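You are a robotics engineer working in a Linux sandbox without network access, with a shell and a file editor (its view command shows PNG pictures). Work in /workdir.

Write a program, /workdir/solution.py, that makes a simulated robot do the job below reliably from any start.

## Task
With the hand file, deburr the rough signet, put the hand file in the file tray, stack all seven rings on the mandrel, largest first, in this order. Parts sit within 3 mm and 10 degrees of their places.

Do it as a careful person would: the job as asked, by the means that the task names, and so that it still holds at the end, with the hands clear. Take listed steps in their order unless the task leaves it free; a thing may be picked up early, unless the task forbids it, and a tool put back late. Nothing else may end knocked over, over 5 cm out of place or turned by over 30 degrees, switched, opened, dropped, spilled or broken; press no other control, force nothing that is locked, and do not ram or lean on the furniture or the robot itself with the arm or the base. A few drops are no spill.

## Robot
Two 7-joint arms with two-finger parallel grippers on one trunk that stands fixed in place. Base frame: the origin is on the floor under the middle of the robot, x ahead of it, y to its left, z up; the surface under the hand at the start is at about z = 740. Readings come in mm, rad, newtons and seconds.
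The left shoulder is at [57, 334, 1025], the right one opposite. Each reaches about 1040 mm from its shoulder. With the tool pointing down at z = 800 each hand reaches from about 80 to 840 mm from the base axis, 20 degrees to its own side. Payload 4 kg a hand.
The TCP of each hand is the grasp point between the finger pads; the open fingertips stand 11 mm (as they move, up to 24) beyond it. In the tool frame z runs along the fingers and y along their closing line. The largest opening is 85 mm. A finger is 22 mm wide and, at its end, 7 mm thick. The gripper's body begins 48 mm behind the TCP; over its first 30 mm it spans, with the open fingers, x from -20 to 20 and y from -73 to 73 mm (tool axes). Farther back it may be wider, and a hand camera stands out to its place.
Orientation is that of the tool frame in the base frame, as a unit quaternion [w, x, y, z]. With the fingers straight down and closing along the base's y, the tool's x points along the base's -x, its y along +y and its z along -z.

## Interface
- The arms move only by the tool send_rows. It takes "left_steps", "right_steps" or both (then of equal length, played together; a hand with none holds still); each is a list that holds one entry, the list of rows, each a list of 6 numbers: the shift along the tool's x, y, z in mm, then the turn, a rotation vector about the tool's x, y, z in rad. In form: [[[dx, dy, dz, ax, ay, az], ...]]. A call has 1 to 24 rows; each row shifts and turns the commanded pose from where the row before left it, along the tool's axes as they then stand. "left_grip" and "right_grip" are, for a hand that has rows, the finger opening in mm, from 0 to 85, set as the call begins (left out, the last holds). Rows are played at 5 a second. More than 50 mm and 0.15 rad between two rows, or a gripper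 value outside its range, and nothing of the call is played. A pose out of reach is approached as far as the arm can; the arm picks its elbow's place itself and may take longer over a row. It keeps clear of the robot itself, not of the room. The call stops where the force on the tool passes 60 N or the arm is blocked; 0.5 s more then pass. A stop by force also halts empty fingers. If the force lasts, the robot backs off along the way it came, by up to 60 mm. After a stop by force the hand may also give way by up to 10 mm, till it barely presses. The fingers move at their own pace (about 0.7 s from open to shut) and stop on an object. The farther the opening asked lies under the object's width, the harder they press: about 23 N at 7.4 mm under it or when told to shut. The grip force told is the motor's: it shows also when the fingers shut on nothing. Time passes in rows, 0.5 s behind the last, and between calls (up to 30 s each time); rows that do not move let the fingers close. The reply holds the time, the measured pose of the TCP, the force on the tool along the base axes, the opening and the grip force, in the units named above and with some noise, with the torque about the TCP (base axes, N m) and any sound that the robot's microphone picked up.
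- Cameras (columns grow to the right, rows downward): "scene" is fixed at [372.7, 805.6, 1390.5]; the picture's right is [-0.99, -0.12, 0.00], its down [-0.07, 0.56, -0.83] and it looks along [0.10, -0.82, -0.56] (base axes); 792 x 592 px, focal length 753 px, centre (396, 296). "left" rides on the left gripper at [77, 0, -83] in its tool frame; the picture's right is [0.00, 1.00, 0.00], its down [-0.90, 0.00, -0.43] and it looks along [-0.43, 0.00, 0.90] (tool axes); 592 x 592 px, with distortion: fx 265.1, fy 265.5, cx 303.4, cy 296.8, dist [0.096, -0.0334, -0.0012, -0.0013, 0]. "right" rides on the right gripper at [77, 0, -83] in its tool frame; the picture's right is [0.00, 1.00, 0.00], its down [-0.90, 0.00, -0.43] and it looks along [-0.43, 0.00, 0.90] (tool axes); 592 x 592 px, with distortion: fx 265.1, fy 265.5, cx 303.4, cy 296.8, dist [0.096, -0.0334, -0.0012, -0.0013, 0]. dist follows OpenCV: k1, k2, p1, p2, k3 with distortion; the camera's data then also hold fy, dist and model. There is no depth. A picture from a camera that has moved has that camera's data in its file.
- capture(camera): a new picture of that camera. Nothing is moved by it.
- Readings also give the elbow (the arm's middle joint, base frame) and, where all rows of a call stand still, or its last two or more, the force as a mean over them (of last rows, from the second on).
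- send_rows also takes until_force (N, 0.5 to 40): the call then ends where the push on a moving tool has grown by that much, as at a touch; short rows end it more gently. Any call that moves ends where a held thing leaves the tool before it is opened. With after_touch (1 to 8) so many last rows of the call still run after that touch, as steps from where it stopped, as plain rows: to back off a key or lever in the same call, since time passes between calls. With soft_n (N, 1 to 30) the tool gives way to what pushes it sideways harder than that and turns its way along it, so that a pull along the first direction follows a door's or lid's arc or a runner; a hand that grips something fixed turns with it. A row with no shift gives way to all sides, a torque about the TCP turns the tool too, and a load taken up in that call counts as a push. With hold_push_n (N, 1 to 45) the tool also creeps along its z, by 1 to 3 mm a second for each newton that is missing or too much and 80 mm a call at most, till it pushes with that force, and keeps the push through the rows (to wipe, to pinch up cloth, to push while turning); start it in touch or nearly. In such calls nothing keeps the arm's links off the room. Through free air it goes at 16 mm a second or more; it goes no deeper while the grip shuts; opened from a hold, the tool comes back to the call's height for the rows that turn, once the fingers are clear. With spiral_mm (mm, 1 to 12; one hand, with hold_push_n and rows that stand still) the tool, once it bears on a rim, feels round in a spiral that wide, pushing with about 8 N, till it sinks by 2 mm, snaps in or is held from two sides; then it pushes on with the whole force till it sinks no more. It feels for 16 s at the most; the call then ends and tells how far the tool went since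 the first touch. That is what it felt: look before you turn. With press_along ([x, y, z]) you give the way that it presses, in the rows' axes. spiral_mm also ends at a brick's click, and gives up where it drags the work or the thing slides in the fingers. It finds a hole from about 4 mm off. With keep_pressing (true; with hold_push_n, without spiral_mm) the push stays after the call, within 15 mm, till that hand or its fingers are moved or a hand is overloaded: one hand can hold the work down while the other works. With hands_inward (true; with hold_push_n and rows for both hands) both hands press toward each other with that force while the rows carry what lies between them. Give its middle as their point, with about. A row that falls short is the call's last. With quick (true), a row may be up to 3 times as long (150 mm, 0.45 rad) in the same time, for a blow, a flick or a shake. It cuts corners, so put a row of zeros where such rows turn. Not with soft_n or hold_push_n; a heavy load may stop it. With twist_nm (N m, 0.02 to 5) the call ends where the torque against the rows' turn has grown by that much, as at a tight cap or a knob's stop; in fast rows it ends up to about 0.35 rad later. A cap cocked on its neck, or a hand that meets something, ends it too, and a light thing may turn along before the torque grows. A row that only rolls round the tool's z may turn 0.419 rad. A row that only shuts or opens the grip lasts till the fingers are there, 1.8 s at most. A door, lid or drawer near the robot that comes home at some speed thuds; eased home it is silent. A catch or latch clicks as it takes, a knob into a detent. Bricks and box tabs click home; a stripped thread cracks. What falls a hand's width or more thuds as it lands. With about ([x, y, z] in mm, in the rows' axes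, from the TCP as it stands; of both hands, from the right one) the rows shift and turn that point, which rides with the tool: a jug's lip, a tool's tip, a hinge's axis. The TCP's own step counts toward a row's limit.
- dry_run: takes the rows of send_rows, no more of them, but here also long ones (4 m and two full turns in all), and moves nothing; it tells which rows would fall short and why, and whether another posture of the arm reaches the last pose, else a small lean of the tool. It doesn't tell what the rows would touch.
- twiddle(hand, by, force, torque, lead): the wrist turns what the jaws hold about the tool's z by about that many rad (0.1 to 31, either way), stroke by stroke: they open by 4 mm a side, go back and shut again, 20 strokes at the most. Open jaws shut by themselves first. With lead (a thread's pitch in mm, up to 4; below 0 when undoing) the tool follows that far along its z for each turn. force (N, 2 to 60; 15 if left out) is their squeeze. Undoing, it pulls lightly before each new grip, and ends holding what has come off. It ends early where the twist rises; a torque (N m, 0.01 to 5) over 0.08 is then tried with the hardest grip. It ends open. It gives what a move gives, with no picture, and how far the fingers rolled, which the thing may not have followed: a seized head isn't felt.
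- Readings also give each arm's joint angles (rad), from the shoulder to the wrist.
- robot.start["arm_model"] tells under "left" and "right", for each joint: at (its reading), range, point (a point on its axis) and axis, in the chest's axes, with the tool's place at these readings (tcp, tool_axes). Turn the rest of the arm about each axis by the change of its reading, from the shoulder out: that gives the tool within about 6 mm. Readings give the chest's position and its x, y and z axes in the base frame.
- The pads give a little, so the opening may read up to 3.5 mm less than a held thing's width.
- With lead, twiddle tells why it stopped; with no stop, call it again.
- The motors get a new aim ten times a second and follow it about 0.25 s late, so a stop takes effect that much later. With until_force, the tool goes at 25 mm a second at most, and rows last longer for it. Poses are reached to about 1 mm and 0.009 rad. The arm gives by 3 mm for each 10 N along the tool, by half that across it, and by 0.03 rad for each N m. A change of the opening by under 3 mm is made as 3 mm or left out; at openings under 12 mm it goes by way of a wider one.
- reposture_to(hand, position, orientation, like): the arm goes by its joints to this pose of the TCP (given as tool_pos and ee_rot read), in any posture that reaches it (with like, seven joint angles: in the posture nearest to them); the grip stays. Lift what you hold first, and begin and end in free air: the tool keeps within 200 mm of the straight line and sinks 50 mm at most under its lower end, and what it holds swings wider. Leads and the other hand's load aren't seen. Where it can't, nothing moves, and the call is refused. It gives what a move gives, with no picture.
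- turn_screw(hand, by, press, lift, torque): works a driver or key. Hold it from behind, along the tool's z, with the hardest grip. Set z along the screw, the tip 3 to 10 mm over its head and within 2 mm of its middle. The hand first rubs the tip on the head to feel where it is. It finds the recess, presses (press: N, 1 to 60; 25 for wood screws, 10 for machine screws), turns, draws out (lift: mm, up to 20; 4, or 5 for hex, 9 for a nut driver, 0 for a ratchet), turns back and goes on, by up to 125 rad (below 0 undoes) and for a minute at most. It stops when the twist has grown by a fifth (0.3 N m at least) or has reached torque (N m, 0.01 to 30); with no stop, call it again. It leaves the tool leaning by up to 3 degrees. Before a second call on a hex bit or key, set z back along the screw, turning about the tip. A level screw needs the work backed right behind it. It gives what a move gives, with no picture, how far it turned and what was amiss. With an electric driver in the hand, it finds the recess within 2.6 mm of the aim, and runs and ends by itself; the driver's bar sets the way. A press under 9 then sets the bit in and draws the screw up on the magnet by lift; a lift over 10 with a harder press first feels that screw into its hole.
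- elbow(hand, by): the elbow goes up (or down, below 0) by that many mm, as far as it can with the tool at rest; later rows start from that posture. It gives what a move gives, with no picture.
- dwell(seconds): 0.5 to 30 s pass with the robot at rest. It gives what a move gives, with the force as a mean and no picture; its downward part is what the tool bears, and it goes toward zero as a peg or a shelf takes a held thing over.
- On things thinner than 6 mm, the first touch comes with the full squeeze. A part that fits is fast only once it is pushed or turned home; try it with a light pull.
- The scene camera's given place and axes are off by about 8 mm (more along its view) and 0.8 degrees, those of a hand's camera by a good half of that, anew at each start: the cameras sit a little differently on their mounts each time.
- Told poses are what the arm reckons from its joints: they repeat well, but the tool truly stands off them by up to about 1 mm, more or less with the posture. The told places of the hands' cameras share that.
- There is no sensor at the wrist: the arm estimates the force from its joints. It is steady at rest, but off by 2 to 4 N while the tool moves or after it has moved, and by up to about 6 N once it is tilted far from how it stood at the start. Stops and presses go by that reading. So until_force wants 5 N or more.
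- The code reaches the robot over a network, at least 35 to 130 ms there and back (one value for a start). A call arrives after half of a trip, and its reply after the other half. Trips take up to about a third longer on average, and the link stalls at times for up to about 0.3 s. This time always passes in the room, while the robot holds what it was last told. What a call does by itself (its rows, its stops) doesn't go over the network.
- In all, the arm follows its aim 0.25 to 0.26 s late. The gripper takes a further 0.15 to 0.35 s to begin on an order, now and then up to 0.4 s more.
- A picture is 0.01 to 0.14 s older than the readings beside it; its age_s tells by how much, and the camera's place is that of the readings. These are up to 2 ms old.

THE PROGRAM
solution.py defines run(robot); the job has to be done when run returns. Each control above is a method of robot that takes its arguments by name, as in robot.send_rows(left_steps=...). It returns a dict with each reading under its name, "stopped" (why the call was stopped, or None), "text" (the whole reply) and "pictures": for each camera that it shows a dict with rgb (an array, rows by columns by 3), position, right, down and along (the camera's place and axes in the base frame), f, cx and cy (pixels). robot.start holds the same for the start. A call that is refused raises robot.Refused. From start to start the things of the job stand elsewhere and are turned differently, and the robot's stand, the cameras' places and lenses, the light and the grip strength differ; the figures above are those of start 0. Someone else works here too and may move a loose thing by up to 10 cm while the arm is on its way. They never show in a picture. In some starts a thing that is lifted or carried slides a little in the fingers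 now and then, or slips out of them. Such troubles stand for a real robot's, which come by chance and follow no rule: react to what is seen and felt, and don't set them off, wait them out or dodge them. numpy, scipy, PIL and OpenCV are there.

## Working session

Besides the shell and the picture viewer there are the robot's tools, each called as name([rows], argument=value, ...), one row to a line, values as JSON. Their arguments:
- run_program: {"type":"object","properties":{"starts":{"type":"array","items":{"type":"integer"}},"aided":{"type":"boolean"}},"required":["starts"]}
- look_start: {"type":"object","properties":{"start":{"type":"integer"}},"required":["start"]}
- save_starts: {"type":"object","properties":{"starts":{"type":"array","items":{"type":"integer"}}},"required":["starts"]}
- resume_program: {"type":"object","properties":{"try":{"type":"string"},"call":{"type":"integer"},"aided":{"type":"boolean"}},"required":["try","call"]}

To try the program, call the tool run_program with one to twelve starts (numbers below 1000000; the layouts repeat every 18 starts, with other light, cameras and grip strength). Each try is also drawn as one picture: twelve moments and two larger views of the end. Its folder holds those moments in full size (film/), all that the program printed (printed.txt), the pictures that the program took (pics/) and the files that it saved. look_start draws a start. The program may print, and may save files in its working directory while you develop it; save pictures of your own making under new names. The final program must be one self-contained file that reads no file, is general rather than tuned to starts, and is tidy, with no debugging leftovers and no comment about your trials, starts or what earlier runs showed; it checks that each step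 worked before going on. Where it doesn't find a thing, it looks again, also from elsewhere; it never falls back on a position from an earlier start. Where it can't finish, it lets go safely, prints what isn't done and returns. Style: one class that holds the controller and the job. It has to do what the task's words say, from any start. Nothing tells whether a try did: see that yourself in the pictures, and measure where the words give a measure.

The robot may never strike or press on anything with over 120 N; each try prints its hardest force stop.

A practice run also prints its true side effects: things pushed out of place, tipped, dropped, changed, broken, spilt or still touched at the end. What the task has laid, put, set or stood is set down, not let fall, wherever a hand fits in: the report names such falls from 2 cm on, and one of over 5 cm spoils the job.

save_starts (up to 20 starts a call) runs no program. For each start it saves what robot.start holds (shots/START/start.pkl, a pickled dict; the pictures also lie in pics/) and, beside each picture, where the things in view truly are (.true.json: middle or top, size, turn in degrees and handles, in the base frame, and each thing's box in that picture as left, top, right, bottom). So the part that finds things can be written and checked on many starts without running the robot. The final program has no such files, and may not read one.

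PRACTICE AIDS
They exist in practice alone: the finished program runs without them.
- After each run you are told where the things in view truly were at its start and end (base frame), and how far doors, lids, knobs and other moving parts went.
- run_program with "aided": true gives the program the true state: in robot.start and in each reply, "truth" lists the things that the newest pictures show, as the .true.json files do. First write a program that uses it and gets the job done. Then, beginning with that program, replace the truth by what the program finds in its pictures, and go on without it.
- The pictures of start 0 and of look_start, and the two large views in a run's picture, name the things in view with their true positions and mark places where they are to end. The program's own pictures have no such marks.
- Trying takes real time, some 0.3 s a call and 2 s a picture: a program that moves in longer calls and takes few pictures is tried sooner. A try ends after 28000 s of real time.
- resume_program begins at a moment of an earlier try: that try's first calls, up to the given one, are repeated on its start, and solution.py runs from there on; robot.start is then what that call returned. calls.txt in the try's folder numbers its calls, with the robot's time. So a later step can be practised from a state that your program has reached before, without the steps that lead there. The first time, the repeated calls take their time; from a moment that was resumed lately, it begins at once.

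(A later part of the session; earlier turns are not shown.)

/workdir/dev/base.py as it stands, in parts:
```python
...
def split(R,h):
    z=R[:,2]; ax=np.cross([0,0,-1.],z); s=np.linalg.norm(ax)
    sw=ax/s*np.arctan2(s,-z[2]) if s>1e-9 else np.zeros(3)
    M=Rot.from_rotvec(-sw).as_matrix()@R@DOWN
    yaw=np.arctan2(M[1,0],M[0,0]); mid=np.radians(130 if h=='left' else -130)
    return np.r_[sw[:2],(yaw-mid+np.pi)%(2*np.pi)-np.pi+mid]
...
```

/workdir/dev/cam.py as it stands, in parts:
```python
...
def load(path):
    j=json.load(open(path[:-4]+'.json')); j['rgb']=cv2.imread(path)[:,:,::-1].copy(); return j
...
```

```bash
cd /workdir && sed -n 1,480p dev/p3_ctl.py
```

```text
class Jeweller:
    """The two-armed controller and the job."""

    CLEAR_HEIGHT = 925.0
    RING_LEAN, HOLD_LEAN, FILE_ROLL = 33.0, 55.0, 56.0
    GRIPS = ((0.0, 11.0), (12.0, 3.5), (22.0, 3.5), (RING_LEAN, 3.5), (0.0, 4.5), (0.0, 17.5), (12.0, 11.0))
    PLAY, PATIENCE = 9.0, 24
    FILE_PRESSURE, STROKE, FILE_CLEAR = 4.5, (20.0, 50.0), 122.0
    BOUT, MOST_STROKES = 36, 180
    PARK = np.array([380.0, 450.0, 1080.0, -120.0, 0.0, 0.0])
    PARK_POSTURE = (-0.8, 0.2, -0.6, 1.65, 0.1, 1.4, 2.3)
    SURVEY = ((370, 240, 1020, -180, 0), (560, 240, 1020, -180, 0), (560, 40, 1000, -180, 0),
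              (370, 40, 1000, -180, 0), (450, 150, 1100, -90, 0), (450, -20, 1040, -90, 33),
              (600, 130, 1040, -90, 33), (690, 200, 1020, 0, 0), (690, 0, 1020, 0, 0))

    def __init__(self, robot):
        self.robot = robot
        self.reading = robot.start
        self.mount = {hand: np.zeros(6) for hand in SIDE}
        self.wood = {hand: np.zeros(3) for hand in SIDE}
        self.offset = {hand: np.zeros(3) for hand in SIDE}
        self.first_views = self.mandrel = self.block = self.tray = self.file = self.card = None
        self.rings, self.others = {}, []
        self.load = {hand: None for hand in SIDE}
        self.skews = {hand: [] for hand in SIDE}
        self.burr, self.turns, self.strokes, self.strokes_wanted = "unseen", 0, 0, 2 * self.BOUT
        self.mapped = self.laid = self.stowed = False
        self.stacked = self.lays = self.retries = 0
        self.chance = np.random.default_rng(1)

    # ------------------------------------------------------------ moving

    def frame(self, hand):
        w, x, y, z = self.reading[hand + "_ee_rot"]
        return self.reading[hand + "_tool_pos"] + self.offset[hand], Rotation.from_quat([x, y, z, w]).as_matrix()

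    def pose(self, hand):
        place, axes = self.frame(hand)
        heading, roll, lean = Rotation.from_matrix(axes @ tool_axes(0.0, 0.0)).as_euler("ZXY", degrees=True)
        return np.r_[place, self.own_heading(hand, heading), -lean, roll]

    def width(self, hand):
        return self.reading[hand + "_grip_width"]

    def force(self, hand):
        return np.array(self.reading[hand + "_contact_force"], float)

    def rows(self, hand, poses, step=45.0, turn=8.0, start=None):
        """Rows that lead through these poses, from where the hand is or else from a given start."""
        (place, axes), last, rows = self.frame(hand), self.pose(hand), []
        if start is not None:
            place, axes, last = start[:3], tool_axes(*start[3:]), start
        for pose in poses:
            change = pose - last
            count = int(max(np.linalg.norm(change[:3]) / step, np.linalg.norm(change[3:]) / turn) + 0.999) or 1
            for k in range(1, count + 1):
                now = last + change * k / count
                new_axes = tool_axes(*now[3:])
                row = np.r_[axes.T @ (now[:3] - place), Rotation.from_matrix(axes.T @ new_axes).as_rotvec()]
                rows.append(row.tolist())
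                place, axes = now[:3], new_axes
            last = pose
        return rows

    def send(self, hand, rows, grip=None, **options):
        """Plays rows; returns why they were stopped, or None."""
        if grip is not None:
            options[hand + "_grip"] = float(grip)
        for first in range(0, len(rows), 24):
            self.reading = self.robot.send_rows(**{hand + "_steps": [rows[first:first + 24]]}, **options)
            if self.reading["stopped"]:
                break
        return self.reading["stopped"]

    def missed(self, hand, pose, by=3.0):
        error = self.pose(hand) - pose
        return np.linalg.norm(error[:3]) > by or np.abs(wrapped(error[3:])).max() > by

    def move(self, hand, *poses, grip=None):
        """Straight moves through free air."""
        for path in (poses, poses[-1:]):
            stop = self.send(hand, self.rows(hand, path) + [STILL], grip)
            if stop:
                raise Setback(f"the {hand} hand was stopped: {stop}")
            if not self.missed(hand, poses[-1]):
                return
        raise Setback(f"the {hand} hand fell short of its aim")

    def feel(self, hand, pose, step, force=6.0):
        """A slow straight move that ends at a touch; returns whether there was one."""
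        stop = self.send(hand, self.rows(hand, [pose], step), until_force=force)
        if stop and "left the tool" in stop:
            raise Setback(f"the {hand} hand lost what it held")
        return bool(stop)

    def grip(self, hand, opening):
        self.send(hand, [STILL], opening)
        return self.width(hand)

    def rise(self, hand, z=CLEAR_HEIGHT):
        pose = self.pose(hand)
        if pose[2] < z - 5:
            self.move(hand, np.r_[pose[:2], z, pose[3:]])

    def travel(self, hand, pose, grip=None):
        """Goes up, across over everything, and down to a pose."""
        self.rise(hand)
        start, above = self.pose(hand), np.r_[pose[:2], max(pose[2], self.CLEAR_HEIGHT), pose[3:]]
        stops = [above]
        if self.card is not None and min(self.card_gap(self.places(hand, start + (above - start) * t))
                                         for t in np.linspace(0.1, 0.9, 9)) < 30:
            near = min(start[0], above[0], self.mandrel.middle[0] - 100)
            stops = [np.r_[near, start[1:]], np.r_[near, above[1:]], above]
        for stop in stops:
            self.move(hand, stop, grip=grip)
        if pose[2] < above[2]:
            self.move(hand, pose)

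    def carry(self, hand, pose):
        """Takes a load to a pose, just high enough to clear what lies on the way."""
        start = self.pose(hand)
        count = int(max(np.linalg.norm(pose[:2] - start[:2]) / 30, np.abs(pose[3:] - start[3:]).max() / 7)) + 2
        path, heights = np.linspace(start, pose, count), []
        for stop in path:
            places = self.places(hand, stop)
            tops = [thing.top + 18 - places[footprint_distance(thing, places[:, :2]) < 22, 2].min(initial=np.inf)
                    for thing in self.obstacles()]
            heights.append(stop[2] + max(*tops, TABLE + 32 - places[:, 2].min()))
        path[:, 2] = maximum_filter1d(heights, 3)
        if min(self.card_gap(self.places(hand, stop)) for stop in path[1:-1].tolist() or [pose]) < 15:
            return self.travel(hand, pose)
        stops = [np.r_[start[:2], max(start[2], path[0, 2]), start[3:]]]
        for last, stop in zip(path, path[1:]):
            if stop[2] > last[2] + 25:
                stops.append(np.r_[last[:2], stop[2], last[3:]])
            stops.append(stop)
        self.move(hand, *stops, pose)

    def park(self, hand):
        pose = self.PARK * [1, SIDE[hand], 1, SIDE[hand], 1, 1]
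        if self.missed(hand, pose, 10.0):
            self.travel(hand, pose)

    def straighten(self, hand):
        """Parks a hand with its arm in the posture that has room for all of the job's turns."""
        self.park(hand)
        if np.abs(np.array(self.reading[hand + "_joint angles"]) - self.PARK_POSTURE).max() > 1.2:
            self.reading = self.robot.reposture_to(hand=hand, position=self.reading[hand + "_tool_pos"],
                                                   orientation=self.reading[hand + "_ee_rot"],
                                                   like=list(self.PARK_POSTURE))

    # ------------------------------------------------------------ seeing

    def look(self, hand):
        view = make_view(self.robot.capture(camera=hand)["pictures"][hand], self.offset[hand])
        remount(view, self.mount[hand])
        view.wood = self.wood[hand]
        return view

    def tour(self, hand):
        """Pictures of the whole table from one hand."""
        self.park(OTHER[hand])
        views, side = [], SIDE[hand]
        for x, y, z, heading, lean in self.SURVEY:
            self.travel(hand, pose_with(CAMERA, np.array([x, side * y, z]), side * heading, lean), grip=85)
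            views.append(self.look(hand))
        return views

    def survey(self):
        """Looks at the table with both hands and finds everything anew."""
        for hand in SIDE:
            self.free_hand(hand)
            self.straighten(hand)
        views = {hand: self.tour(hand) for hand in SIDE}
        if self.mandrel is None:
            self.learn_cameras(views)
        self.map_table(views["left"] + views["right"])
        self.mapped, self.stowed = True, False

    def learn_cameras(self, views):
        """Finds each camera's mounting error and colour cast, and brings the arms to agree on the mandrel."""
        points, middles = grid(AREA_MIDDLE, AREA_HALF, 1.0), {}
        for hand, own in views.items():
            self.mount[hand], agreeing = calibrate(own)
            if agreeing < 150:
                raise Setback(f"the {hand} camera's pictures do not agree with each other")
            self.wood[hand] = self.wood[hand] + np.nanmedian(mosaic(own, at_height(grid([560, 40], 130, 4), TABLE)),
                                                             axis=(0, 1))
            for view in own:
                view.wood = self.wood[hand]
            mandrel = find_mandrel(own, mosaic(own, at_height(points, BASE_TOP)), points)
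            if mandrel is None:
                raise Setback("the mandrel was not found")
            middles[hand] = mandrel.middle
            dbg('cal', hand, self.mount[hand], agreeing, mandrel.middle, self.wood[hand])
        if np.linalg.norm(middles["left"] - middles["right"]) > 8:
            raise Setback("the hands' cameras disagree about the mandrel")
        self.mandrel = solid((middles["left"] + middles["right"]) / 2, BASE_TOP, radius=BASE_RADIUS)
        for hand, own in views.items():
            self.offset[hand] = np.append(self.mandrel.middle - middles[hand], 0.0)
            for view in own:
                view.told_place = view.told_place + self.offset[hand]
                remount(view, self.mount[hand])

    def map_table(self, views):
        points = grid(AREA_MIDDLE, AREA_HALF, 1.0)
        colour = mosaic(views, at_height(points, BASE_TOP))
        self.block = self.block or find_block(views, self.mandrel)
        if self.block is None:
            raise Setback("the bench block was not found")
        self.card = find_card(colour, points, self.mandrel)
        self.tray = find_tray(views, colour, points)
        self.file = find_file(views, colour, points, self.floor_at)
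        known = [thing for thing in (self.mandrel, self.block, self.tray, self.file) if thing]
        self.others = find_others(colour, points, known, self.card)
        self.map_rings(views)
        dbg('map', self.block.middle - self.mandrel.middle, self.card, self.tray and np.r_[self.tray.middle, self.tray.yaw], self.file and np.r_[self.file.middle, self.file.yaw], [o.middle for o in self.others])

    def map_rings(self, views):
        """Finds the rings that are not yet stacked, one of each size."""
        points, sizes = grid(AREA_MIDDLE, AREA_HALF, 0.7), range(self.stacked, len(RIM_RADII))
        fits = [fit_rims(views, place, floor, sizes, 2.0)
                for place, floor in ring_candidates(views, points, self.floor_at(points), 0.7)
                if footprint_distance(self.mandrel, place) > -15]
        scores = np.array([[ring.score for ring in row] for row in fits]).reshape(len(fits), len(sizes))
        chosen = [fits[i][j] for i, j in zip(*linear_sum_assignment(np.maximum(scores, 0.0) ** 2, maximize=True))]
        self.rings = {ring.size: ring for ring in chosen if ring.score > 0.45}
        missing = [size for size in sizes if size not in self.rings]
        if missing and self.first_views:
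            known = [solid(self.mandrel.middle, FIRST_SEAT, radius=COLLAR_RADIUS), self.file, *self.rings.values()]
            pairs = list(zip(views, self.first_views))
            tipped = find_tipped_ring(pairs, missing[0], filter(None, known), self.floor_at)
            self.rings.update({tipped.size: tipped} if tipped else {})
        self.first_views = self.first_views or views
        dbg('rings', *[f'{k}:{r.score:.2f}@{r.middle[0]:.0f},{r.middle[1]:.0f}' for k, r in sorted(self.rings.items())])

    def floor_at(self, points):
        floor = np.full(points.shape[:-1], TABLE)
        for thing, top in ((self.mandrel, BASE_TOP), (self.block, BLOCK_TOP), (self.tray, TRAY_FLOOR)):
            if thing:
                floor = np.where(footprint_distance(thing, points) <= 0, top, floor)
        return floor

    # ------------------------------------------------------------ planning

    def obstacles(self):
        shaft = [solid(self.mandrel.middle, top, radius=radius)
                 for top, radius in ((FIRST_SEAT, COLLAR_RADIUS), (FIRST_SEAT + 45, 14.0), (MANDREL_TIP, 11.5))]
        things = [self.mandrel, *shaft, self.block, self.file, *self.rings.values(), *self.others]
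        if self.tray:
            for across, sign in itertools.product(np.eye(2), (-1, 1)):
                middle = self.tray.middle + turned(sign * across * (TRAY_HALF - 3), self.tray.yaw)
                things.append(solid(middle, TRAY_TOP, np.where(across, 3.0, TRAY_HALF), self.tray.yaw))
        return [thing for thing in things if thing]

    def places(self, hand, pose):
        """Points of a hand and of what it holds, were it at this pose."""
        places = hand_places(pose, self.width(hand))
        if self.load[hand] is not None:
            places = np.vstack([places, pose[:3] + self.load[hand].outline @ tool_axes(*pose[3:]).T])
        return places

    def card_gap(self, places):
        x, y, z = places.T
        ahead = self.card[0] + self.card[1] * y + CARD_SLANT * (np.minimum(z, CARD_TOP) - TABLE) - x
        return np.hypot(np.maximum(ahead, 0.0) / np.hypot(1.0, CARD_SLANT), np.maximum(z - CARD_TOP, 0.0)).min()

    def clearance(self, places, ignore=()):
        """The least distance from these points to anything on the table."""
        gaps = [np.hypot(np.maximum(footprint_distance(thing, places[:, :2]), 0.0),
                         np.maximum(places[:, 2] - thing.top, 0.0)).min()
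                for thing in self.obstacles() if not any(thing is other for other in ignore)]
        return min(gaps + [max(self.card_gap(places) - 8.0, 0.0)])

    def crowding(self, places, thing, floor=TABLE):
        """How badly these points are hemmed in by all but this thing and its floor; infinite where they touch."""
        gap = self.clearance(places, [thing, {BLOCK_TOP: self.block, BASE_TOP: self.mandrel}.get(floor)])
        return (4.0 / gap) ** 2 if gap > 1.5 else np.inf

    @staticmethod
    def strain(hand, *poses):
        """How awkward the worst of these poses is for an arm; infinite where one is out of reach."""
        worst = 0.0
        for pose in poses:
            wrist = pose[:3] + tool_axes(*pose[3:]) @ WRIST - SHOULDER * [1, SIDE[hand], 1]
            distance = np.linalg.norm(wrist)
            twist = SIDE[hand] * (pose[3] - np.degrees(np.arctan2(wrist[1], wrist[0])))
            if not 290 < distance < 715 or abs(twist) > 155 or wrist[0] < 170:
                return np.inf
            worst = max(worst, ((distance - 500) / 190) ** 4 + ((twist + 60) / 100) ** 2)
        return worst

    def effort(self, hand, pose):
        """The strain of coming down to a pose from the height at which the hands travel."""
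        return self.strain(hand, pose, np.r_[pose[:2], self.CLEAR_HEIGHT, pose[3:]])

    @staticmethod
    def own_heading(hand, heading):
        return wrapped(heading, -40.0 * SIDE[hand])

    def cheapest(self, plans):
        """The plan with the least cost, which is its first entry; where setbacks repeat, chance has a say."""
        spread = max(self.retries - 1, 0)
        plan = min(plans, key=lambda plan: plan[0] + spread * self.chance.random(), default=None)
        return plan[1:] if plan and np.isfinite(plan[0]) else None

    def ring_grasps(self, ring, grips, turn=None):
        """Ways to take a ring, as (cost, hand, pose), at headings that lie a turn apart, from the ring's yaw on.
        A grip is a lean and how far the fingers reach behind the ring's middle."""
        headings = ring.yaw + np.arange(0, 360, turn or (180 if ring.tilt else 90 if ring.size == SIGNET else 10))
        for heading, (lean, behind) in itertools.product(headings, grips):
            if ring.tilt and lean > 20:
                continue
            pose = grasp_pose(ring.middle, ring.floor, heading, lean, behind)
            crowding = self.crowding(hand_places(pose, ring_width(ring.size) + self.PLAY), ring, ring.floor)
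            for hand in SIDE:
                pose = np.r_[pose[:3], self.own_heading(hand, heading), pose[4:]]
                cost = crowding + self.effort(hand, pose) + 3.0 * ((lean, behind) in self.GRIPS[4:])
                if np.isfinite(cost):
                    yield cost, hand, pose

    def free_spots(self, block=True):
        """Places on the table or the block with room for a ring, the roomiest first."""
        spots = [self.block.middle] * block + [*grid(self.block.middle + [30, 30], [60, 180], 20.0).reshape(-1, 2)]
        rooms = []
        for index, spot in enumerate(spots):
            floor = BLOCK_TOP if index < block else TABLE
            room = self.clearance(np.append(spot, floor)[None], [self.block] * (index < block))
            if room > 32 and self.floor_at(spot) == floor:
                rooms.append((min(room, 60.0) - 20.0 * (spot[1] < self.block.middle[1]), spot, floor))
        return [(spot, floor) for _, spot, floor in sorted(rooms, key=lambda entry: -entry[0])]

    # ------------------------------------------------------------ taking and setting down

    def close_on(self, hand, pose, least, most):
        """Goes down the last bit to a grasp, shuts the fingers and checks what they hold by its width."""
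        self.move(hand, shifted(pose, z=18.0))
        if self.feel(hand, pose, 3.0):
            if self.pose(hand)[2] > pose[2] + 2.5:
                raise Setback("the fingers met something on their way down")
            self.move(hand, shifted(self.pose(hand), z=1.0))
        got = self.grip(hand, 0)
        dbg(' grip', got, got - most + 1.5, self.reading[hand + '_grip_force'], self.pose(hand) - pose)
        if not least < got < most:
            raise Setback(f"the fingers shut at {got:.1f} mm instead of {least:.1f} to {most:.1f} mm")

    def check_hold(self, hand):
        if abs(self.width(hand) - self.load[hand].width) > 2.5:
            raise Setback(f"the {hand} hand's load no longer sits in the fingers as it did")

    def let_go(self, hand):
        self.grip(hand, self.load[hand].width + self.PLAY)
        self.load[hand] = None

    def set_down(self, hand, pose):
        """Carries the load to over a pose, lowers it until it rests, lets go and lifts the hand clear."""
        self.carry(hand, shifted(pose, z=16.0))
        touch = self.feel(hand, shifted(pose, z=5.0), 3.0) or self.feel(hand, shifted(pose, z=-9.0), 1.2)
        dbg(' set', touch, self.pose(hand) - pose, self.force(hand), self.width(hand))
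        if not touch:
            raise Setback(f"what the {hand} hand holds found no rest")
        self.let_go(hand)
        self.move(hand, shifted(self.pose(hand), z=40.0))

    # ------------------------------------------------------------ rings

    def pick_ring(self, ring, hand, pose):
        """Looks at a ring from close by and takes it; returns it as seen there."""
        width = ring_width(ring.size)
        if self.load[OTHER[hand]] is None:
            self.park(OTHER[hand])
        self.travel(hand, shifted(pose, z=40.0), grip=width + self.PLAY)
        view = self.look(hand)
        fits = fit_rims([view], ring.middle, ring.floor, range(self.stacked, len(RIM_RADII)), 5.0)
        seen = fits[ring.size - self.stacked]
        dbg(' seen', np.array([f.score for f in fits]), seen.middle - ring.middle, seen.yaw - ring.yaw, self.reading[hand + '_joint angles'])
        keep('pick', view=view, ring=ring, seen=seen, pose=self.pose(hand))
        turn = wrapped(seen.yaw - ring.yaw)
        if seen.score < max(0.35, max(fit.score for fit in fits) - 0.1) or abs(turn) > 15:
            raise Setback("a ring is no longer as it was seen")
        pose = carried_along(pose, ring, seen.middle, ring.floor, pose[3] + turn)
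        self.close_on(hand, pose, width - 2.5, width + 1.5)
        self.note_ring(hand, seen)
        del self.rings[ring.size]
        return seen

    def note_ring(self, hand, ring):
        """Notes how a ring that has just been taken sits in the fingers, which have centred it between them."""
        pose = self.pose(hand)
        point = in_tool(pose, np.append(ring.middle, ring.floor)) * [1, 0, 1]
        ring.middle = (pose[:3] + tool_axes(*pose[3:]) @ point)[:2]
        self.load[hand] = SimpleNamespace(size=ring.size, width=self.width(hand), origin=pose, point=point,
                                          outline=point[None], turn=ring.yaw - pose[3], lean=pose[4])

    def move_ring(self, ring, spots, yaw=None):
        """Moves a ring to the first of these spots that can be done, if possible turning it to a yaw."""
        grasps = sorted(self.ring_grasps(ring, self.GRIPS), key=lambda grasp: grasp[0])[:60]
        if not grasps:
            return self.free_up(ring)
        if ring.tilt:
            return self.right_ring(ring, *self.cheapest(grasps))
        for middle, floor in spots[:12]:
            plans = []
            for (cost, hand, pose), turn in itertools.product(grasps, (0, -60, 60, -120, 120)):
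                heading = self.own_heading(hand, pose[3] + turn + (0.0 if yaw is None else yaw - ring.yaw))
                there = carried_along(pose, ring, middle, floor, heading)
                cost += self.effort(hand, there) + (100.0 if turn and yaw is not None else 0.0)
                if np.isfinite(cost):
                    cost += self.crowding(hand_places(there, ring_width(ring.size) + self.PLAY), ring, floor)
                plans.append((cost, hand, pose, heading))
            plan = self.cheapest(plans)
            if plan:
                hand, pose, heading = plan
                dbg('move', ring.size, hand, pose, 'to', middle, heading)
                self.pick_ring(ring, hand, pose)
                load = self.load[hand]
                self.set_down(hand, pose_with(load.point, np.append(middle, floor), heading, load.lean))
                new_yaw = wrapped(heading + load.turn) if ring.size == SIGNET else 0.0
                self.rings[ring.size] = ring_at(ring.size, middle, floor, new_yaw)
                return
        raise Setback("there is no room to move a ring to")

    def right_ring(self, ring, hand, pose):
        """Takes a ring that stands on edge or leans on something, and lays it flat where it has room."""
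        dbg('right', ring.size, hand, pose)
        self.park(OTHER[hand])
        self.travel(hand, shifted(pose, z=40.0), grip=ring_width(ring.size) + self.PLAY)
        self.close_on(hand, pose, RING_HEIGHT - 3.5, ring_width(ring.size) + self.PLAY - 2.0)
        self.note_ring(hand, self.rings.pop(ring.size))
        self.lay_aside(hand, self.HOLD_LEAN)

    def lay_aside(self, hand, lean, lift=0.0):
        """Lays the ring that a hand holds on a free spot, to be found anew; returns the spot and the heading."""
        for middle, floor in self.free_spots(block=False):
            poses = [grasp_pose(middle, floor + lift, self.own_heading(hand, heading), lean)
                     for heading in range(0, 360, 30)]
            plan = self.cheapest((self.effort(hand, pose) + self.crowding(hand_places(pose, 45.0), None), pose)
                                 for pose in poses)
            if plan:
                self.mapped = False
                self.set_down(hand, plan[0])
                return middle, plan[0][3]
        raise Setback("there is no room to lay a ring aside")

    def turn_over(self, signet):
        """Turns the signet's other rim up: stands it on its flat face, and from there lays it over."""
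        plan = self.cheapest(self.ring_grasps(signet, [(self.HOLD_LEAN, 3.5)], 360))
        if plan is None:
            return self.move_ring(signet, self.free_spots(), 90.0)
        dbg('turn over', *plan)
        self.pick_ring(signet, *plan)
        self.burr, self.turns = "unseen", self.turns + 1
        middle, heading = self.lay_aside(plan[0], self.HOLD_LEAN - 90, SIGNET_FACE + 2.5)
        self.rings[SIGNET] = signet = ring_at(SIGNET, middle, TABLE, heading + 180, tilt=90.0)
        plan = self.cheapest(self.ring_grasps(signet, self.GRIPS, 360))
        if plan:
            self.right_ring(signet, *plan)

    def free_up(self, thing):
        """Makes room round a thing that no hand can take: moves a ring away from it, or else nudges it."""
        gaps = {size: footprint_distance(thing, ring.middle) - ring.radius for size, ring in self.rings.items()}
        for ring in (self.rings[size] for size in sorted(gaps, key=gaps.get) if gaps[size] < 18):
            if any(self.ring_grasps(ring, self.GRIPS)):
                return self.move_ring(ring, self.free_spots(block=False))
        self.nudge(thing)

    def nudge(self, thing):
        """Pushes a thing a little way toward more room, with shut fingers."""
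        spots = {tuple(thing.middle + share * thing.half[0] * toward(thing.yaw)) for share in (-0.9, -0.4, 0.85)}
        floor, plans = thing.floor + getattr(thing, "tilt", 0.0) / 90 * thing.radius, []
        for spot, way in itertools.product(np.array(list(spots)), map(toward, range(0, 360, 20))):
            room = self.clearance(at_height([spot + 12 * way, spot + 25 * way], thing.floor + 1), [thing])
            back = thing.half[1] + thing.radius + 15
            for heading, lean, hand in itertools.product(range(0, 360, 30), (0.0, 25.0, 50.0), SIDE):
                poses = [grasp_pose(spot + reach * way, floor, self.own_heading(hand, heading), lean, 11 - lean / 7)
                         for reach in (-back, -back / 2, 0.0, 30 - back)]
                cost = self.effort(hand, poses[0]) + 200 / max(room - thing.radius + 4, 1.0)
                for pose, ignored in zip(poses, (None, thing, thing, thing)):
                    if np.isfinite(cost):
```

```bash
cd /workdir && sed -n 480,960p dev/p3_ctl.py
```

```text
                    if np.isfinite(cost):
                        cost += self.crowding(hand_places(pose, 0.0), ignored, thing.floor)
                plans.append((cost, hand, poses[0], poses[-1]))
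        plan = self.cheapest(plans)
        if plan is None:
            raise Setback("a thing lies where no hand can get at it")
        hand, start, end = plan
        dbg('nudge', hand, start, end)
        self.mapped = False
        self.park(OTHER[hand])
        self.travel(hand, shifted(start, z=22.0), grip=0)
        if not self.feel(hand, start, 3.0):
            self.feel(hand, end, 5.0, 8.0)
        self.move(hand, shifted(self.pose(hand), 0.1 * (start - end)[:2], 2.0), shifted(self.pose(hand), z=40.0))

    def seat_pose(self, size, heading):
        return grasp_pose(self.mandrel.middle, seat_height(size), heading, self.RING_LEAN)

    def stacking_plan(self, ring):
        plans = []
        for cost, hand, pose in self.ring_grasps(ring, [(self.RING_LEAN, 3.5)]):
            if ring.size == SIGNET:
                headings = [self.own_heading(hand, pose[3] + SIGNET_SEAT_YAW - ring.yaw)]
            else:
                headings = SIDE[hand] * np.arange(-120.0, 1.0, 15.0)
            for heading in headings:
                seat = self.seat_pose(ring.size, heading)
                if self.card_gap(hand_places(seat, 40.0)) > 15:
                    plans.append((cost + self.effort(hand, seat), hand, pose, heading))
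        return self.cheapest(plans)

    def stack_ring(self):
        """Puts the next ring on its seat, first moving it to where it can be taken for that."""
        size = self.stacked
        ring = self.rings.get(size)
        if ring is None or (ring.tilt and self.retries % 3 == 2):
            return self.feel_for_ring(size)
        plan = self.stacking_plan(ring)
        if plan is None:
            spots = [(ring.middle, ring.floor)] * (ring.floor == BLOCK_TOP) + self.free_spots()
            return self.move_ring(ring, spots, SIGNET_SEAT_YAW if size == SIGNET else None)
        hand, pose, heading = plan
        dbg('stack', size, hand, pose, heading)
        self.pick_ring(ring, hand, pose)
        self.thread(hand, heading)

    def thread(self, hand, heading):
        """Brings the held ring over the mandrel, checks the aim and seats it."""
        load = self.load[hand]
        hover = pose_with(load.point, np.append(self.mandrel.middle, MANDREL_TIP + 10), heading, load.lean)
        self.carry(hand, hover)
        self.check_hold(hand)
        view, base = self.look(hand), solid(self.mandrel.middle, BASE_TOP)
        share = fit_edges([view], base, circle_outline(BASE_RADIUS), darkness)
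        if share > 0.3 and np.linalg.norm(base.middle - self.mandrel.middle) < 3:
            hover = shifted(hover, base.middle - self.mandrel.middle)
        place, axes = self.frame(hand)
        centre = place + axes @ load.point
        middle, score = fit_held_ring(view, load.size, centre[:2], centre[2] + RING_HEIGHT, heading + load.turn)
        keep('hand', view=view, centre=centre, size=load.size, heading=heading, mandrel=self.mandrel, pose=self.pose(hand))
        dbg(' inhand', self.width(hand), score, turned(middle - centre[:2], -heading), 'base', share, base.middle - self.mandrel.middle, self.reading[hand + '_joint angles'])
        if score > 0.3:
            ahead, aside = turned(middle - centre[:2], -heading)
            self.skews[hand].append(aside)
            hover = shifted(hover, -turned([ahead, np.median(self.skews[hand])], heading))
        self.move(hand, shifted(hover, z=-5.0))
        self.seat(hand, hover[2] - MANDREL_TIP - 10 + seat_height(load.size))

    def seat(self, hand, z):
        """Slides the held ring down the shaft until the hand is at this height, and lets go. At a touch on
        the way the hand gives way sideways, and goes on from there."""
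        for force in (7.0, 8.0, 9.0, 10.0, 12.0):
            pose = self.pose(hand)
            touch = pose[2] > z + 6 and self.feel(hand, np.r_[pose[:2], z + 5, pose[3:]], 4.0, 8.0)
            touch = touch or self.feel(hand, np.r_[pose[:2], z - 9, pose[3:]], 1.2, force)
            above = self.pose(hand)[2] - z
            dbg(' seat', touch, above, (self.pose(hand) - pose)[:2], self.force(hand), self.width(hand))
            if above < 2.5:
                break
        if not touch or above > 8 or self.width(hand) < self.load[hand].width - 2.5:
            raise Setback("a ring did not come to rest on its seat")
        self.let_go(hand)
        self.move(hand, np.r_[pose[:2], MANDREL_TIP + 50, pose[3:]])
        if above < 2.5:
            self.stacked += 1

    def feel_for_ring(self, size):
        """Feels down the mandrel for a ring that is not on the table, and seats it. One that hangs high is taken
        off, and so is the signet, whose turn cannot be felt."""
        poses = {hand: self.seat_pose(size, SIGNET_SEAT_YAW if size == SIGNET else -70.0 * SIDE[hand]) for hand in SIDE}
        hand, pose = min(poses.items(), key=lambda way: self.effort(*way))
        width, felt = ring_width(size), 0
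        self.park(OTHER[hand])
        self.travel(hand, np.r_[pose[:2], MANDREL_TIP + 50, pose[3:]])
        for lift in np.arange(0.0, MANDREL_TIP + 4 - seat_height(size), 6.0)[::-1]:
            self.grip(hand, width + 1.5 * self.PLAY)
            self.feel(hand, shifted(pose, z=lift), 4.0)
            felt = felt + 1 if self.grip(hand, 0) > width - 1.5 else 0
            dbg(' felt', lift, self.width(hand), width)
            if felt > (lift > 0):
                self.note_ring(hand, ring_at(size, self.mandrel.middle, seat_height(size) + lift))
                self.load[hand].origin = None
                if lift > 12 or size == SIGNET:
                    self.rise(hand)
                    return self.lay_aside(hand, self.RING_LEAN)
                self.move(hand, shifted(self.pose(hand), z=4.0))
                return self.seat(hand, pose[2])
        raise Setback(f"ring {size + 1} was not found")

    # ------------------------------------------------------------ the file

    def file_grasps(self, file, hands):
        """Ways to take the file by its handle or by the root of its blade, as (cost, hand, pose, hold)."""
        for along, (back, lean) in itertools.product((-42.0, -33.0, -52.0, -65.0, -80.0, 3.0, 18.0),
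                                                     ((0, 25.0), (0, 12.0), (0, 0.0), (180, 0.0), (180, 20.0))):
            width = 2 * (FILE_HALF[1] if along < 0 else BLADE_HALF[file.on_edge])
            level, middle = grasp_pose(np.array([along, 0.0]), -FILE_HALF[1], back, lean, 9.0), np.zeros(3)
            hold = SimpleNamespace(along=along, back=back, lean=lean, width=width, point=in_tool(level, middle),
                                   outline=in_tool(level, file_places(middle, 0.0)))
            for hand in hands:
                pose = self.file_pose(hand, hold, file.centre, file.yaw, file.pitch)
                cost = self.effort(hand, pose) + ((along + 42) / 15) ** 2
                if np.isfinite(cost):
                    cost += self.crowding(hand_places(pose, width + self.PLAY), self.file)
                if np.isfinite(cost):
                    yield cost, hand, pose, hold

    def file_pose(self, hand, hold, middle, yaw, pitch=0.0):
        """The pose that has the held file's middle at a place."""
        lean = hold.lean + (-pitch if hold.back else pitch)
        return pose_with(hold.point, middle, self.own_heading(hand, yaw + hold.back), lean)

    def pick_file(self, hand, pose, hold):
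        """Looks at the file from close by and takes it."""
        self.park(OTHER[hand])
        self.travel(hand, shifted(pose, z=70.0), grip=85)
        view = self.look(hand)
        seen, share = fit_file([view], self.file)
        keep('file', view=view, file=self.file, seen=seen)
        dbg(' file', share, turned(seen.middle - self.file.middle, -seen.yaw), seen.yaw - self.file.yaw, self.reading[hand + '_joint angles'])
        along, aside = turned(seen.middle - self.file.middle, -seen.yaw)
        if share < 0.5 or abs(aside) > 6:
            raise Setback("the file is no longer as it was seen")
        middle = seen.centre - np.append(along * toward(seen.yaw), 0.0)
        hold.origin = pose = self.file_pose(hand, hold, middle, seen.yaw, seen.pitch)
        self.move(hand, shifted(pose, z=40.0), grip=hold.width + self.PLAY)
        self.close_on(hand, pose, hold.width - 2.5, hold.width + 1.5)
        self.load[hand], self.file, self.laid = hold, None, False

    def shift_file(self, suits):
        """Lays the file down on the nearest free spot that suits."""
        file, grasps = self.file, list(self.file_grasps(self.file, SIDE))
        spots = [lying_file(handle - HANDLE_MIDDLE * toward(yaw), TABLE, yaw, 0.0, file.on_edge)
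                 for handle in grid(self.mandrel.middle + [-40, 30], [100, 200], 25.0).reshape(-1, 2)
                 for yaw in file.yaw + np.arange(0.0, 360.0, 30.0)]
        spots.sort(key=lambda spot: np.linalg.norm(spot.middle - file.middle) + abs(wrapped(spot.yaw - file.yaw)))
        for spot in spots if grasps else []:
            if self.clearance(at_height(file_places(spot.centre, spot.yaw)[:, :2], TABLE)) < 18:
                continue
            plans = []
            for cost, hand, pose, hold in grasps:
                there = self.file_pose(hand, hold, spot.centre, spot.yaw)
                cost += self.effort(hand, there) + self.crowding(hand_places(there, hold.width + self.PLAY), file)
                plans.append((cost, hand, pose, hold, there))
            plan = self.cheapest(plans)
            if plan and suits(spot):
                hand, pose, hold, there = plan
                self.pick_file(hand, pose, hold)
                self.set_down(hand, there)
                self.file = spot
                return
        self.free_up(file)

    def rolling_plan(self, file):
        """A hand and its poses for pinching a blade that stands on edge and rolling the handle over its corner."""
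        plans = []
        for hand, along, back, way in itertools.product(SIDE, (22.0, 45.0), (0, 180), (-1, 1)):
            pinch, heading = file.middle + along * toward(file.yaw), self.own_heading(hand, file.yaw + back)
            poses = [pose_with(FINGER_TIP, np.append(pinch, file.centre[2] + lift), heading, 0.0, way * roll)
                     for roll, lift in ((0.0, 0.0), (self.FILE_ROLL / 2, 4.0), (self.FILE_ROLL, 5.0))]
            cost = self.crowding(np.vstack([hand_places(pose, 2 * self.PLAY) for pose in poses]), self.file)
            plans.append((cost + self.effort(hand, poses[0]) + self.strain(hand, poses[-1]), hand, poses))
        return None if file.pitch or file.floor > TABLE else self.cheapest(plans)

    def roll_file(self):
        """Turns a file whose blade stands on edge onto its flat."""
        plan = self.rolling_plan(self.file)
        if plan is None:
            return self.shift_file(self.rolling_plan)
        hand, (upright, halfway, rolled) = plan
        dbg('roll', hand, rolled)
        self.mapped = False
        self.park(OTHER[hand])
        self.travel(hand, shifted(upright, z=40.0), grip=2 * self.PLAY)
        self.close_on(hand, upright, 0.5, BLADE_HALF[0])
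        self.feel(hand, halfway, 1.0, 15.0)
        self.feel(hand, rolled, 0.2, 15.0)
        dbg(' rolled', self.pose(hand) - rolled, self.force(hand), self.width(hand))
        self.grip(hand, 12.0)
        dbg(' opened', self.pose(hand) - rolled, self.force(hand), self.width(hand))
        away = -30.0 * self.frame(hand)[1][:, 2]
        self.move(hand, shifted(self.pose(hand), away[:2], away[2]))

    def tray_poses(self, hand, hold):
        for yaw in (self.tray.yaw, self.tray.yaw + 180):
            pose = self.file_pose(hand, hold, np.append(self.tray.middle, TRAY_FLOOR + FILE_HALF[1]), yaw)
            yield self.effort(hand, pose) + self.crowding(hand_places(pose, hold.width + self.PLAY), self.file), pose

    def lay_file(self):
        """Lays the file in its tray, first taking it if no hand holds it."""
        self.laid = False
        hand = next((hand for hand in SIDE if self.load[hand] is not None), None)
        if hand is None:
            if self.file is None:
                raise Setback("the file was not found")
            plan = self.cheapest([(cost + min(entry[0] for entry in self.tray_poses(hand, hold)), hand, pose, hold)
                                  for cost, hand, pose, hold in self.file_grasps(self.file, SIDE)])
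            if plan is None:
                return self.free_up(self.file)
            hand = plan[0]
            self.pick_file(*plan)
        plan = self.cheapest(list(self.tray_poses(hand, self.load[hand])))
        if plan is None:
            raise Setback("there is no way to lay the file in its tray")
        dbg('stow', hand, plan[0])
        self.set_down(hand, plan[0])
        self.laid, self.lays = True, self.lays + 1

    def look_into_tray(self):
        """Finds the tray and the file anew from straight above."""
        above = np.append(self.tray.middle, 1030.0)
        hand, pose = min(((hand, pose_with(CAMERA, above, self.own_heading(hand, self.tray.yaw + turn), 22.0))
                          for hand in SIDE for turn in (0, 180)),
                         key=lambda way: self.effort(*way) + np.linalg.norm(self.pose(way[0]) - way[1]) / 100)
        self.park(OTHER[hand])
        self.travel(hand, pose, grip=85)
        views, points = [self.look(hand)], grid(self.tray.middle, 200.0, 1.0)
        colour = mosaic(views, at_height(points, BASE_TOP))
        keep('stow', views=views, tray=self.tray)
        self.tray = find_tray(views, colour, points)
        self.file = find_file(views, colour, points, self.floor_at)
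        dbg(' stowed', self.file and self.tray and (turned(self.file.middle - self.tray.middle, -self.file.yaw), wrapped(self.file.yaw - self.tray.yaw)))

    def file_lies_in_tray(self, within):
        if not (self.file and self.tray) or self.file.on_edge:
            return False
        return (np.linalg.norm(self.file.middle - self.tray.middle) < within
                and abs(wrapped(2 * (self.file.yaw - self.tray.yaw))) < 8)

    def stow_file(self):
        """Lays the file in its tray unless it is there already, and checks from above that it lies in the middle."""
        if self.tray is None:
            raise Setback("the tray was not found")
        leeway = 0.4
        if not (self.laid and self.file_lies_in_tray(5.0)):
            self.lay_file()
            leeway = 0.0
        if self.laid:
            self.look_into_tray()
            self.laid = self.stowed = self.file_lies_in_tray(min(1.4 + 0.3 * self.lays, 2.4) + leeway)

    # ------------------------------------------------------------ deburring

    @staticmethod
    def file_on_burr(signet, contact):
        """Middle, yaw and pitch of the file with its butt on the table and this point of its blade on the burr."""
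        burr = np.append(signet.middle - RIM_RADII[SIGNET] * toward(signet.yaw), signet.top + 1.0)
        pitch = np.degrees(np.arcsin((burr[2] - TABLE - FILE_HALF[1]) / (FILE_HALF[0] + contact)))
        return burr - contact * tool_axes(signet.yaw, pitch)[:, 0], signet.yaw, pitch

    def holding_pose(self, signet):
        return grasp_pose(signet.middle, signet.floor, self.own_heading("left", signet.yaw + 180), self.HOLD_LEAN)

    def filing_pose(self, hold, signet, contact):
        return self.file_pose("right", hold, *self.file_on_burr(signet, contact))

    def filing_cost(self, signet, ignore):
        """How well the signet can be filed where it stands: room for both hands, and a free lane for the file."""
        holder = self.holding_pose(signet)
        lane = np.vstack([file_places(*self.file_on_burr(signet, contact)) for contact in self.STROKE])
        if signet.tilt or footprint_distance(solid(self.block.middle, 0, BLOCK_HALF - 13), signet.middle) > 0:
            return np.inf
        if self.clearance(lane, [*ignore, self.file]) < 1.5 or abs(wrapped(signet.yaw - 90)) > 45:
            return np.inf
        sides = np.vstack([lane + np.append(aside * toward(signet.yaw + 90), 0.0) for aside in (-9, 0, 9)])
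        gaps = [self.clearance(places, [*ignore, self.file, self.block])
                for places in (sides, hand_places(holder, ring_width(SIGNET) + self.PLAY))]
        if min(gaps) < 4:
            return np.inf
        return (12 / min(gaps)) ** 2 + self.effort("left", holder) + (wrapped(signet.yaw - 90) / 30) ** 2

    def filing_spot(self, ignore):
        spots = [ring_at(SIGNET, self.block.middle + [x, 22 - BLOCK_HALF[1]], BLOCK_TOP, yaw)
                 for x in (-18, -9, 0, 9, 18) for yaw in range(54, 127, 9)]
        return self.cheapest((self.filing_cost(spot, ignore) + ((spot.middle - self.block.middle)[0] / 30) ** 2, spot)
                             for spot in spots)

    def prepare_signet(self):
        """One move toward having the signet on the block with a free lane for the file."""
        signet = self.rings[SIGNET]
        plan = self.filing_spot([signet])
        if plan:
            return self.move_ring(signet, [(plan[0].middle, BLOCK_TOP)], plan[0].yaw)
        plan = self.filing_spot(list(self.rings.values()))
        if plan is None:
            raise Setback("there is no room for filing")
        lane = solid(plan[0].middle - 60 * toward(plan[0].yaw), TABLE, (100, 0), plan[0].yaw)
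        ring = min((ring for ring in self.rings.values() if ring is not signet),
                   key=lambda ring: footprint_distance(lane, ring.middle))
        self.move_ring(ring, self.free_spots(block=False))

    def filing_plan(self, signet, file):
        holder, plans = hand_places(self.holding_pose(signet), ring_width(SIGNET) + self.PLAY), []
        for cost, hand, pose, hold in self.file_grasps(file, ["right"]):
            if not -60 < hold.along < 0:
                continue
            poses = [self.filing_pose(hold, signet, contact) for contact in self.STROKE]
            places = np.vstack([hand_places(pose, hold.width + self.PLAY) for pose in poses])
            apart = np.linalg.norm(places[:, None] - holder, axis=-1).min()
            if apart > 35:
                cost += self.crowding(places, self.file) + max(self.effort(hand, pose) for pose in poses)
                plans.append((cost, hand, pose, hold))
        return self.cheapest(plans)

    def deburr(self):
        if self.file is None:
            raise Setback("the file was not found")
        signet = self.rings.get(SIGNET)
        propped = self.file.pitch or self.file.floor > TRAY_FLOOR
        if signet is None or propped or footprint_distance(self.file, signet.middle) < signet.radius:
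            self.mapped = False
            return self.shift_file(partial(self.filing_plan, ring_at(SIGNET, self.block.middle, BLOCK_TOP, 90.0)))
        if self.burr == "below" and not signet.tilt:
            return self.turn_over(signet)
        if not np.isfinite(self.filing_cost(signet, [signet])):
            return self.prepare_signet()
        plan = self.filing_plan(signet, self.file)
        if plan is None:
            return self.shift_file(partial(self.filing_plan, signet))
        dbg('filing', plan[1], plan[2].along, plan[2].back, plan[2].lean)
        self.pick_file(*plan)
        self.carry("right", shifted(self.filing_pose(plan[2], signet, self.FILE_CLEAR), z=25.0))
        self.file_signet(self.pick_ring(signet, "left", self.holding_pose(signet)))

    def file_signet(self, signet):
        """Files the signet that the left hand holds on the block until its rim shows no burr, and one bout more."""
        while True:
            view = self.look("left")
            middle, score = fit_held_ring(view, SIGNET, signet.middle, signet.top, signet.yaw)
            keep('burr', view=view, signet=signet, bout=self.strokes)
            if score < 0.4:
                raise Setback("the signet no longer sits in the fingers as it did")
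            dbg(' burr', self.strokes, score, middle - signet.middle)
            signet.middle = middle
            dbg('  mark', burr_mark(view, signet))
            if burr_mark(view, signet) > 0.38:
                self.burr, self.strokes_wanted = "there", min(self.strokes + 2 * self.BOUT, self.MOST_STROKES)
            elif self.burr != "unseen" and self.strokes:
                self.burr = "gone"
            elif not self.strokes and self.turns < 4:
                self.burr = "below"
                raise Setback("the signet's upper rim shows no burr")
            if self.filed():
                break
            self.file_bout(signet)
        self.let_go("left")
        self.rings[SIGNET] = signet
        self.park("left")

    def filed(self):
        return self.strokes >= self.strokes_wanted

    def file_bout(self, signet):
        """Lays the file on the burr, strokes it under a light push, and takes it off again. The strokes come in
        threes, from either end in turn, so that the handle does not creep along in the fingers."""
        hold, (near, far) = self.load["right"], self.STROKE
        begin, middle, end, clear = (self.filing_pose(hold, signet, contact)
                                     for contact in (far, (near + far) / 2, near, self.FILE_CLEAR))
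        self.move("right", shifted(clear, z=15.0))
        if any(self.feel("right", shifted(begin, z=z), 5.0, 9.0) for z in (15.0, 4.0)):
            raise Setback("the file met something on its way to the burr")
        share = (FILE_HALF[0] + hold.along) / (FILE_HALF[0] + (near + far) / 2)
        push = float(np.clip(self.force("right")[2] + self.FILE_PRESSURE / share, 1.0, 20.0))
        dbg(' bout', push, self.force('right'))
        start = np.r_[self.pose("right")[:2], begin[2:]]
        self.press([STILL] * 5, push)
        dbg('  pressed', self.pose('right') - begin, self.force('right'))
        if abs(self.pose("right")[2] - begin[2]) > 5:
            raise Setback("the file does not lie on the burr")
        for to_go in reversed(range(0, min(self.BOUT, self.strokes_wanted - self.strokes), 3)):
            strokes = self.rows("right", [middle, end, middle, begin, middle, end], start=start)
            self.press([STILL, *strokes, STILL], push)
            self.strokes, start, begin, end = self.strokes + 3, end, end, begin
            dbg('  stroked', self.pose('right') - begin, self.force('right'), self.width('right'), self.width('left'))
            if not to_go or hand_places(self.pose("right"), hold.width)[:, 2].min() < TABLE + 3:
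                start = self.regrip_file(begin)
        self.move("right", shifted(self.pose("right"), z=15.0), shifted(clear, z=15.0))

    def press(self, rows, push):
        """Plays rows with the right hand bearing straight down."""
        stop = self.send("right", rows, hold_push_n=push, press_along=(self.frame("right")[1].T @ -UP).tolist())
        if stop:
            raise Setback(f"the filing was stopped: {stop}")
        self.check_hold("left")

    def regrip_file(self, level):
        """Strokes work the handle up between the pads: this takes it anew, at the height of the given pose."""
        lift = self.rows("right", [shifted(self.pose("right"), z=5.5)]) + [STILL]
        self.send("right", lift)
        here = self.pose("right")
        dbg('  eased', here - level, self.force('right'))
        self.send("right", [STILL] * 4 + lift, self.load["right"].width + self.PLAY)
        dbg('  opened', self.pose('right') - level, self.force('right'))
        grasp = np.r_[here[:2], level[2:]]
        self.send("right", self.rows("right", [grasp]) + [STILL])
        self.grip("right", 0)
        dbg('  regrip', self.width("right"), self.pose('right') - level, self.force('right'))
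        self.check_hold("right")
        return grasp

    # ------------------------------------------------------------ the job

    def free_hand(self, hand):
        """Puts what a hand holds back where it came from, and lifts the hand."""
        load, pose = self.load[hand], self.pose(hand)
        if load is not None and load.origin is not None and self.width(hand) > 5:
            try:
                if np.linalg.norm(pose[:3] - load.origin[:3]) > 6:
                    self.set_down(hand, load.origin)
            except Setback:
                self.send(hand, self.rows(hand, [shifted(self.pose(hand), z=-150.0)], 4.0), until_force=6.0)
        self.load[hand] = None
        if self.width(hand) < 30:
            self.grip(hand, 34.0 if self.width(hand) < 5 else self.width(hand) + self.PLAY)
        self.rise(hand)

    def undone(self):
        return [text for text, done in (("the signet is not deburred", self.filed() and self.burr == "gone"),
                                        ("the file is not in its tray", self.stowed),
                                        (f"{self.stacked} of 7 rings are stacked", self.stacked == 7)) if not done]

    def step(self):
        """Does the next piece of the job. After the last ring the file is checked once more."""
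        if not self.mapped:
            self.survey()
        elif self.file and self.file.on_edge:
            self.roll_file()
        elif not self.filed():
            self.deburr()
        elif not self.stowed:
            self.stow_file()
        else:
            self.stack_ring()
            self.stowed = self.stacked < len(RIM_RADII)

    def attempt(self, action, *arguments):
        """Runs an action. After a setback, nothing on the table is taken to be where it was."""
        try:
            action(*arguments)
        except (Setback, self.robot.Refused, ValueError) as setback:
            print(f"Setback: {setback}.")
            self.mapped, self.retries = False, self.retries + 1

    def run(self):
        progress, idle = None, 0
        while not (self.stacked == len(RIM_RADII) and self.stowed) and idle < self.PATIENCE:
            if progress != (self.strokes, self.stacked):
                progress, idle, self.retries = (self.strokes, self.stacked), 0, 0
            idle += 1
            self.attempt(self.step)
        for action, hand in itertools.product((self.free_hand, self.park), SIDE):
            self.attempt(action, hand)
        print("Not done: " + "; ".join(self.undone()) + "." if self.undone() else "The job is done.")
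```

```bash
cd /workdir && ls shots | head -30; ls shots/0 shots/0/pics 2>/dev/null; python - <<'E'
import json,glob
for s in sorted(glob.glob('shots/*'),key=lambda p:int(p.split('/')[-1])):
    things={}
    for f in glob.glob(s+'/**/*.true.json',recursive=True):
        d=json.load(open(f))
        d=d if isinstance(d,list) else d.get('things',d)
        for t in d: things[t['name']]=t
    print(s,[ (n,{k:v for k,v in t.items() if k not in('name','box','handles')}) for n,t in things.items() if 'leaf' in n or 'card' in n or 'mandrel' in n])
E
```

```text
0
1
10
11
12
13
14
15
16
17
2
3
4
5
6
7
8
9
shots/0:
pics
start.pkl

shots/0/pics:
000_left.json
000_left.png
000_left.true.json
000_right.json
000_right.png
000_right.true.json
000_scene.json
000_scene.png
000_scene.true.json
shots/0 []
shots/1 []
shots/2 []
shots/3 []
shots/4 []
shots/5 []
shots/6 []
shots/7 []
shots/8 []
shots/9 []
shots/10 []
shots/11 []
shots/12 []
shots/13 []
shots/14 []
shots/15 []
shots/16 []
shots/17 []
```

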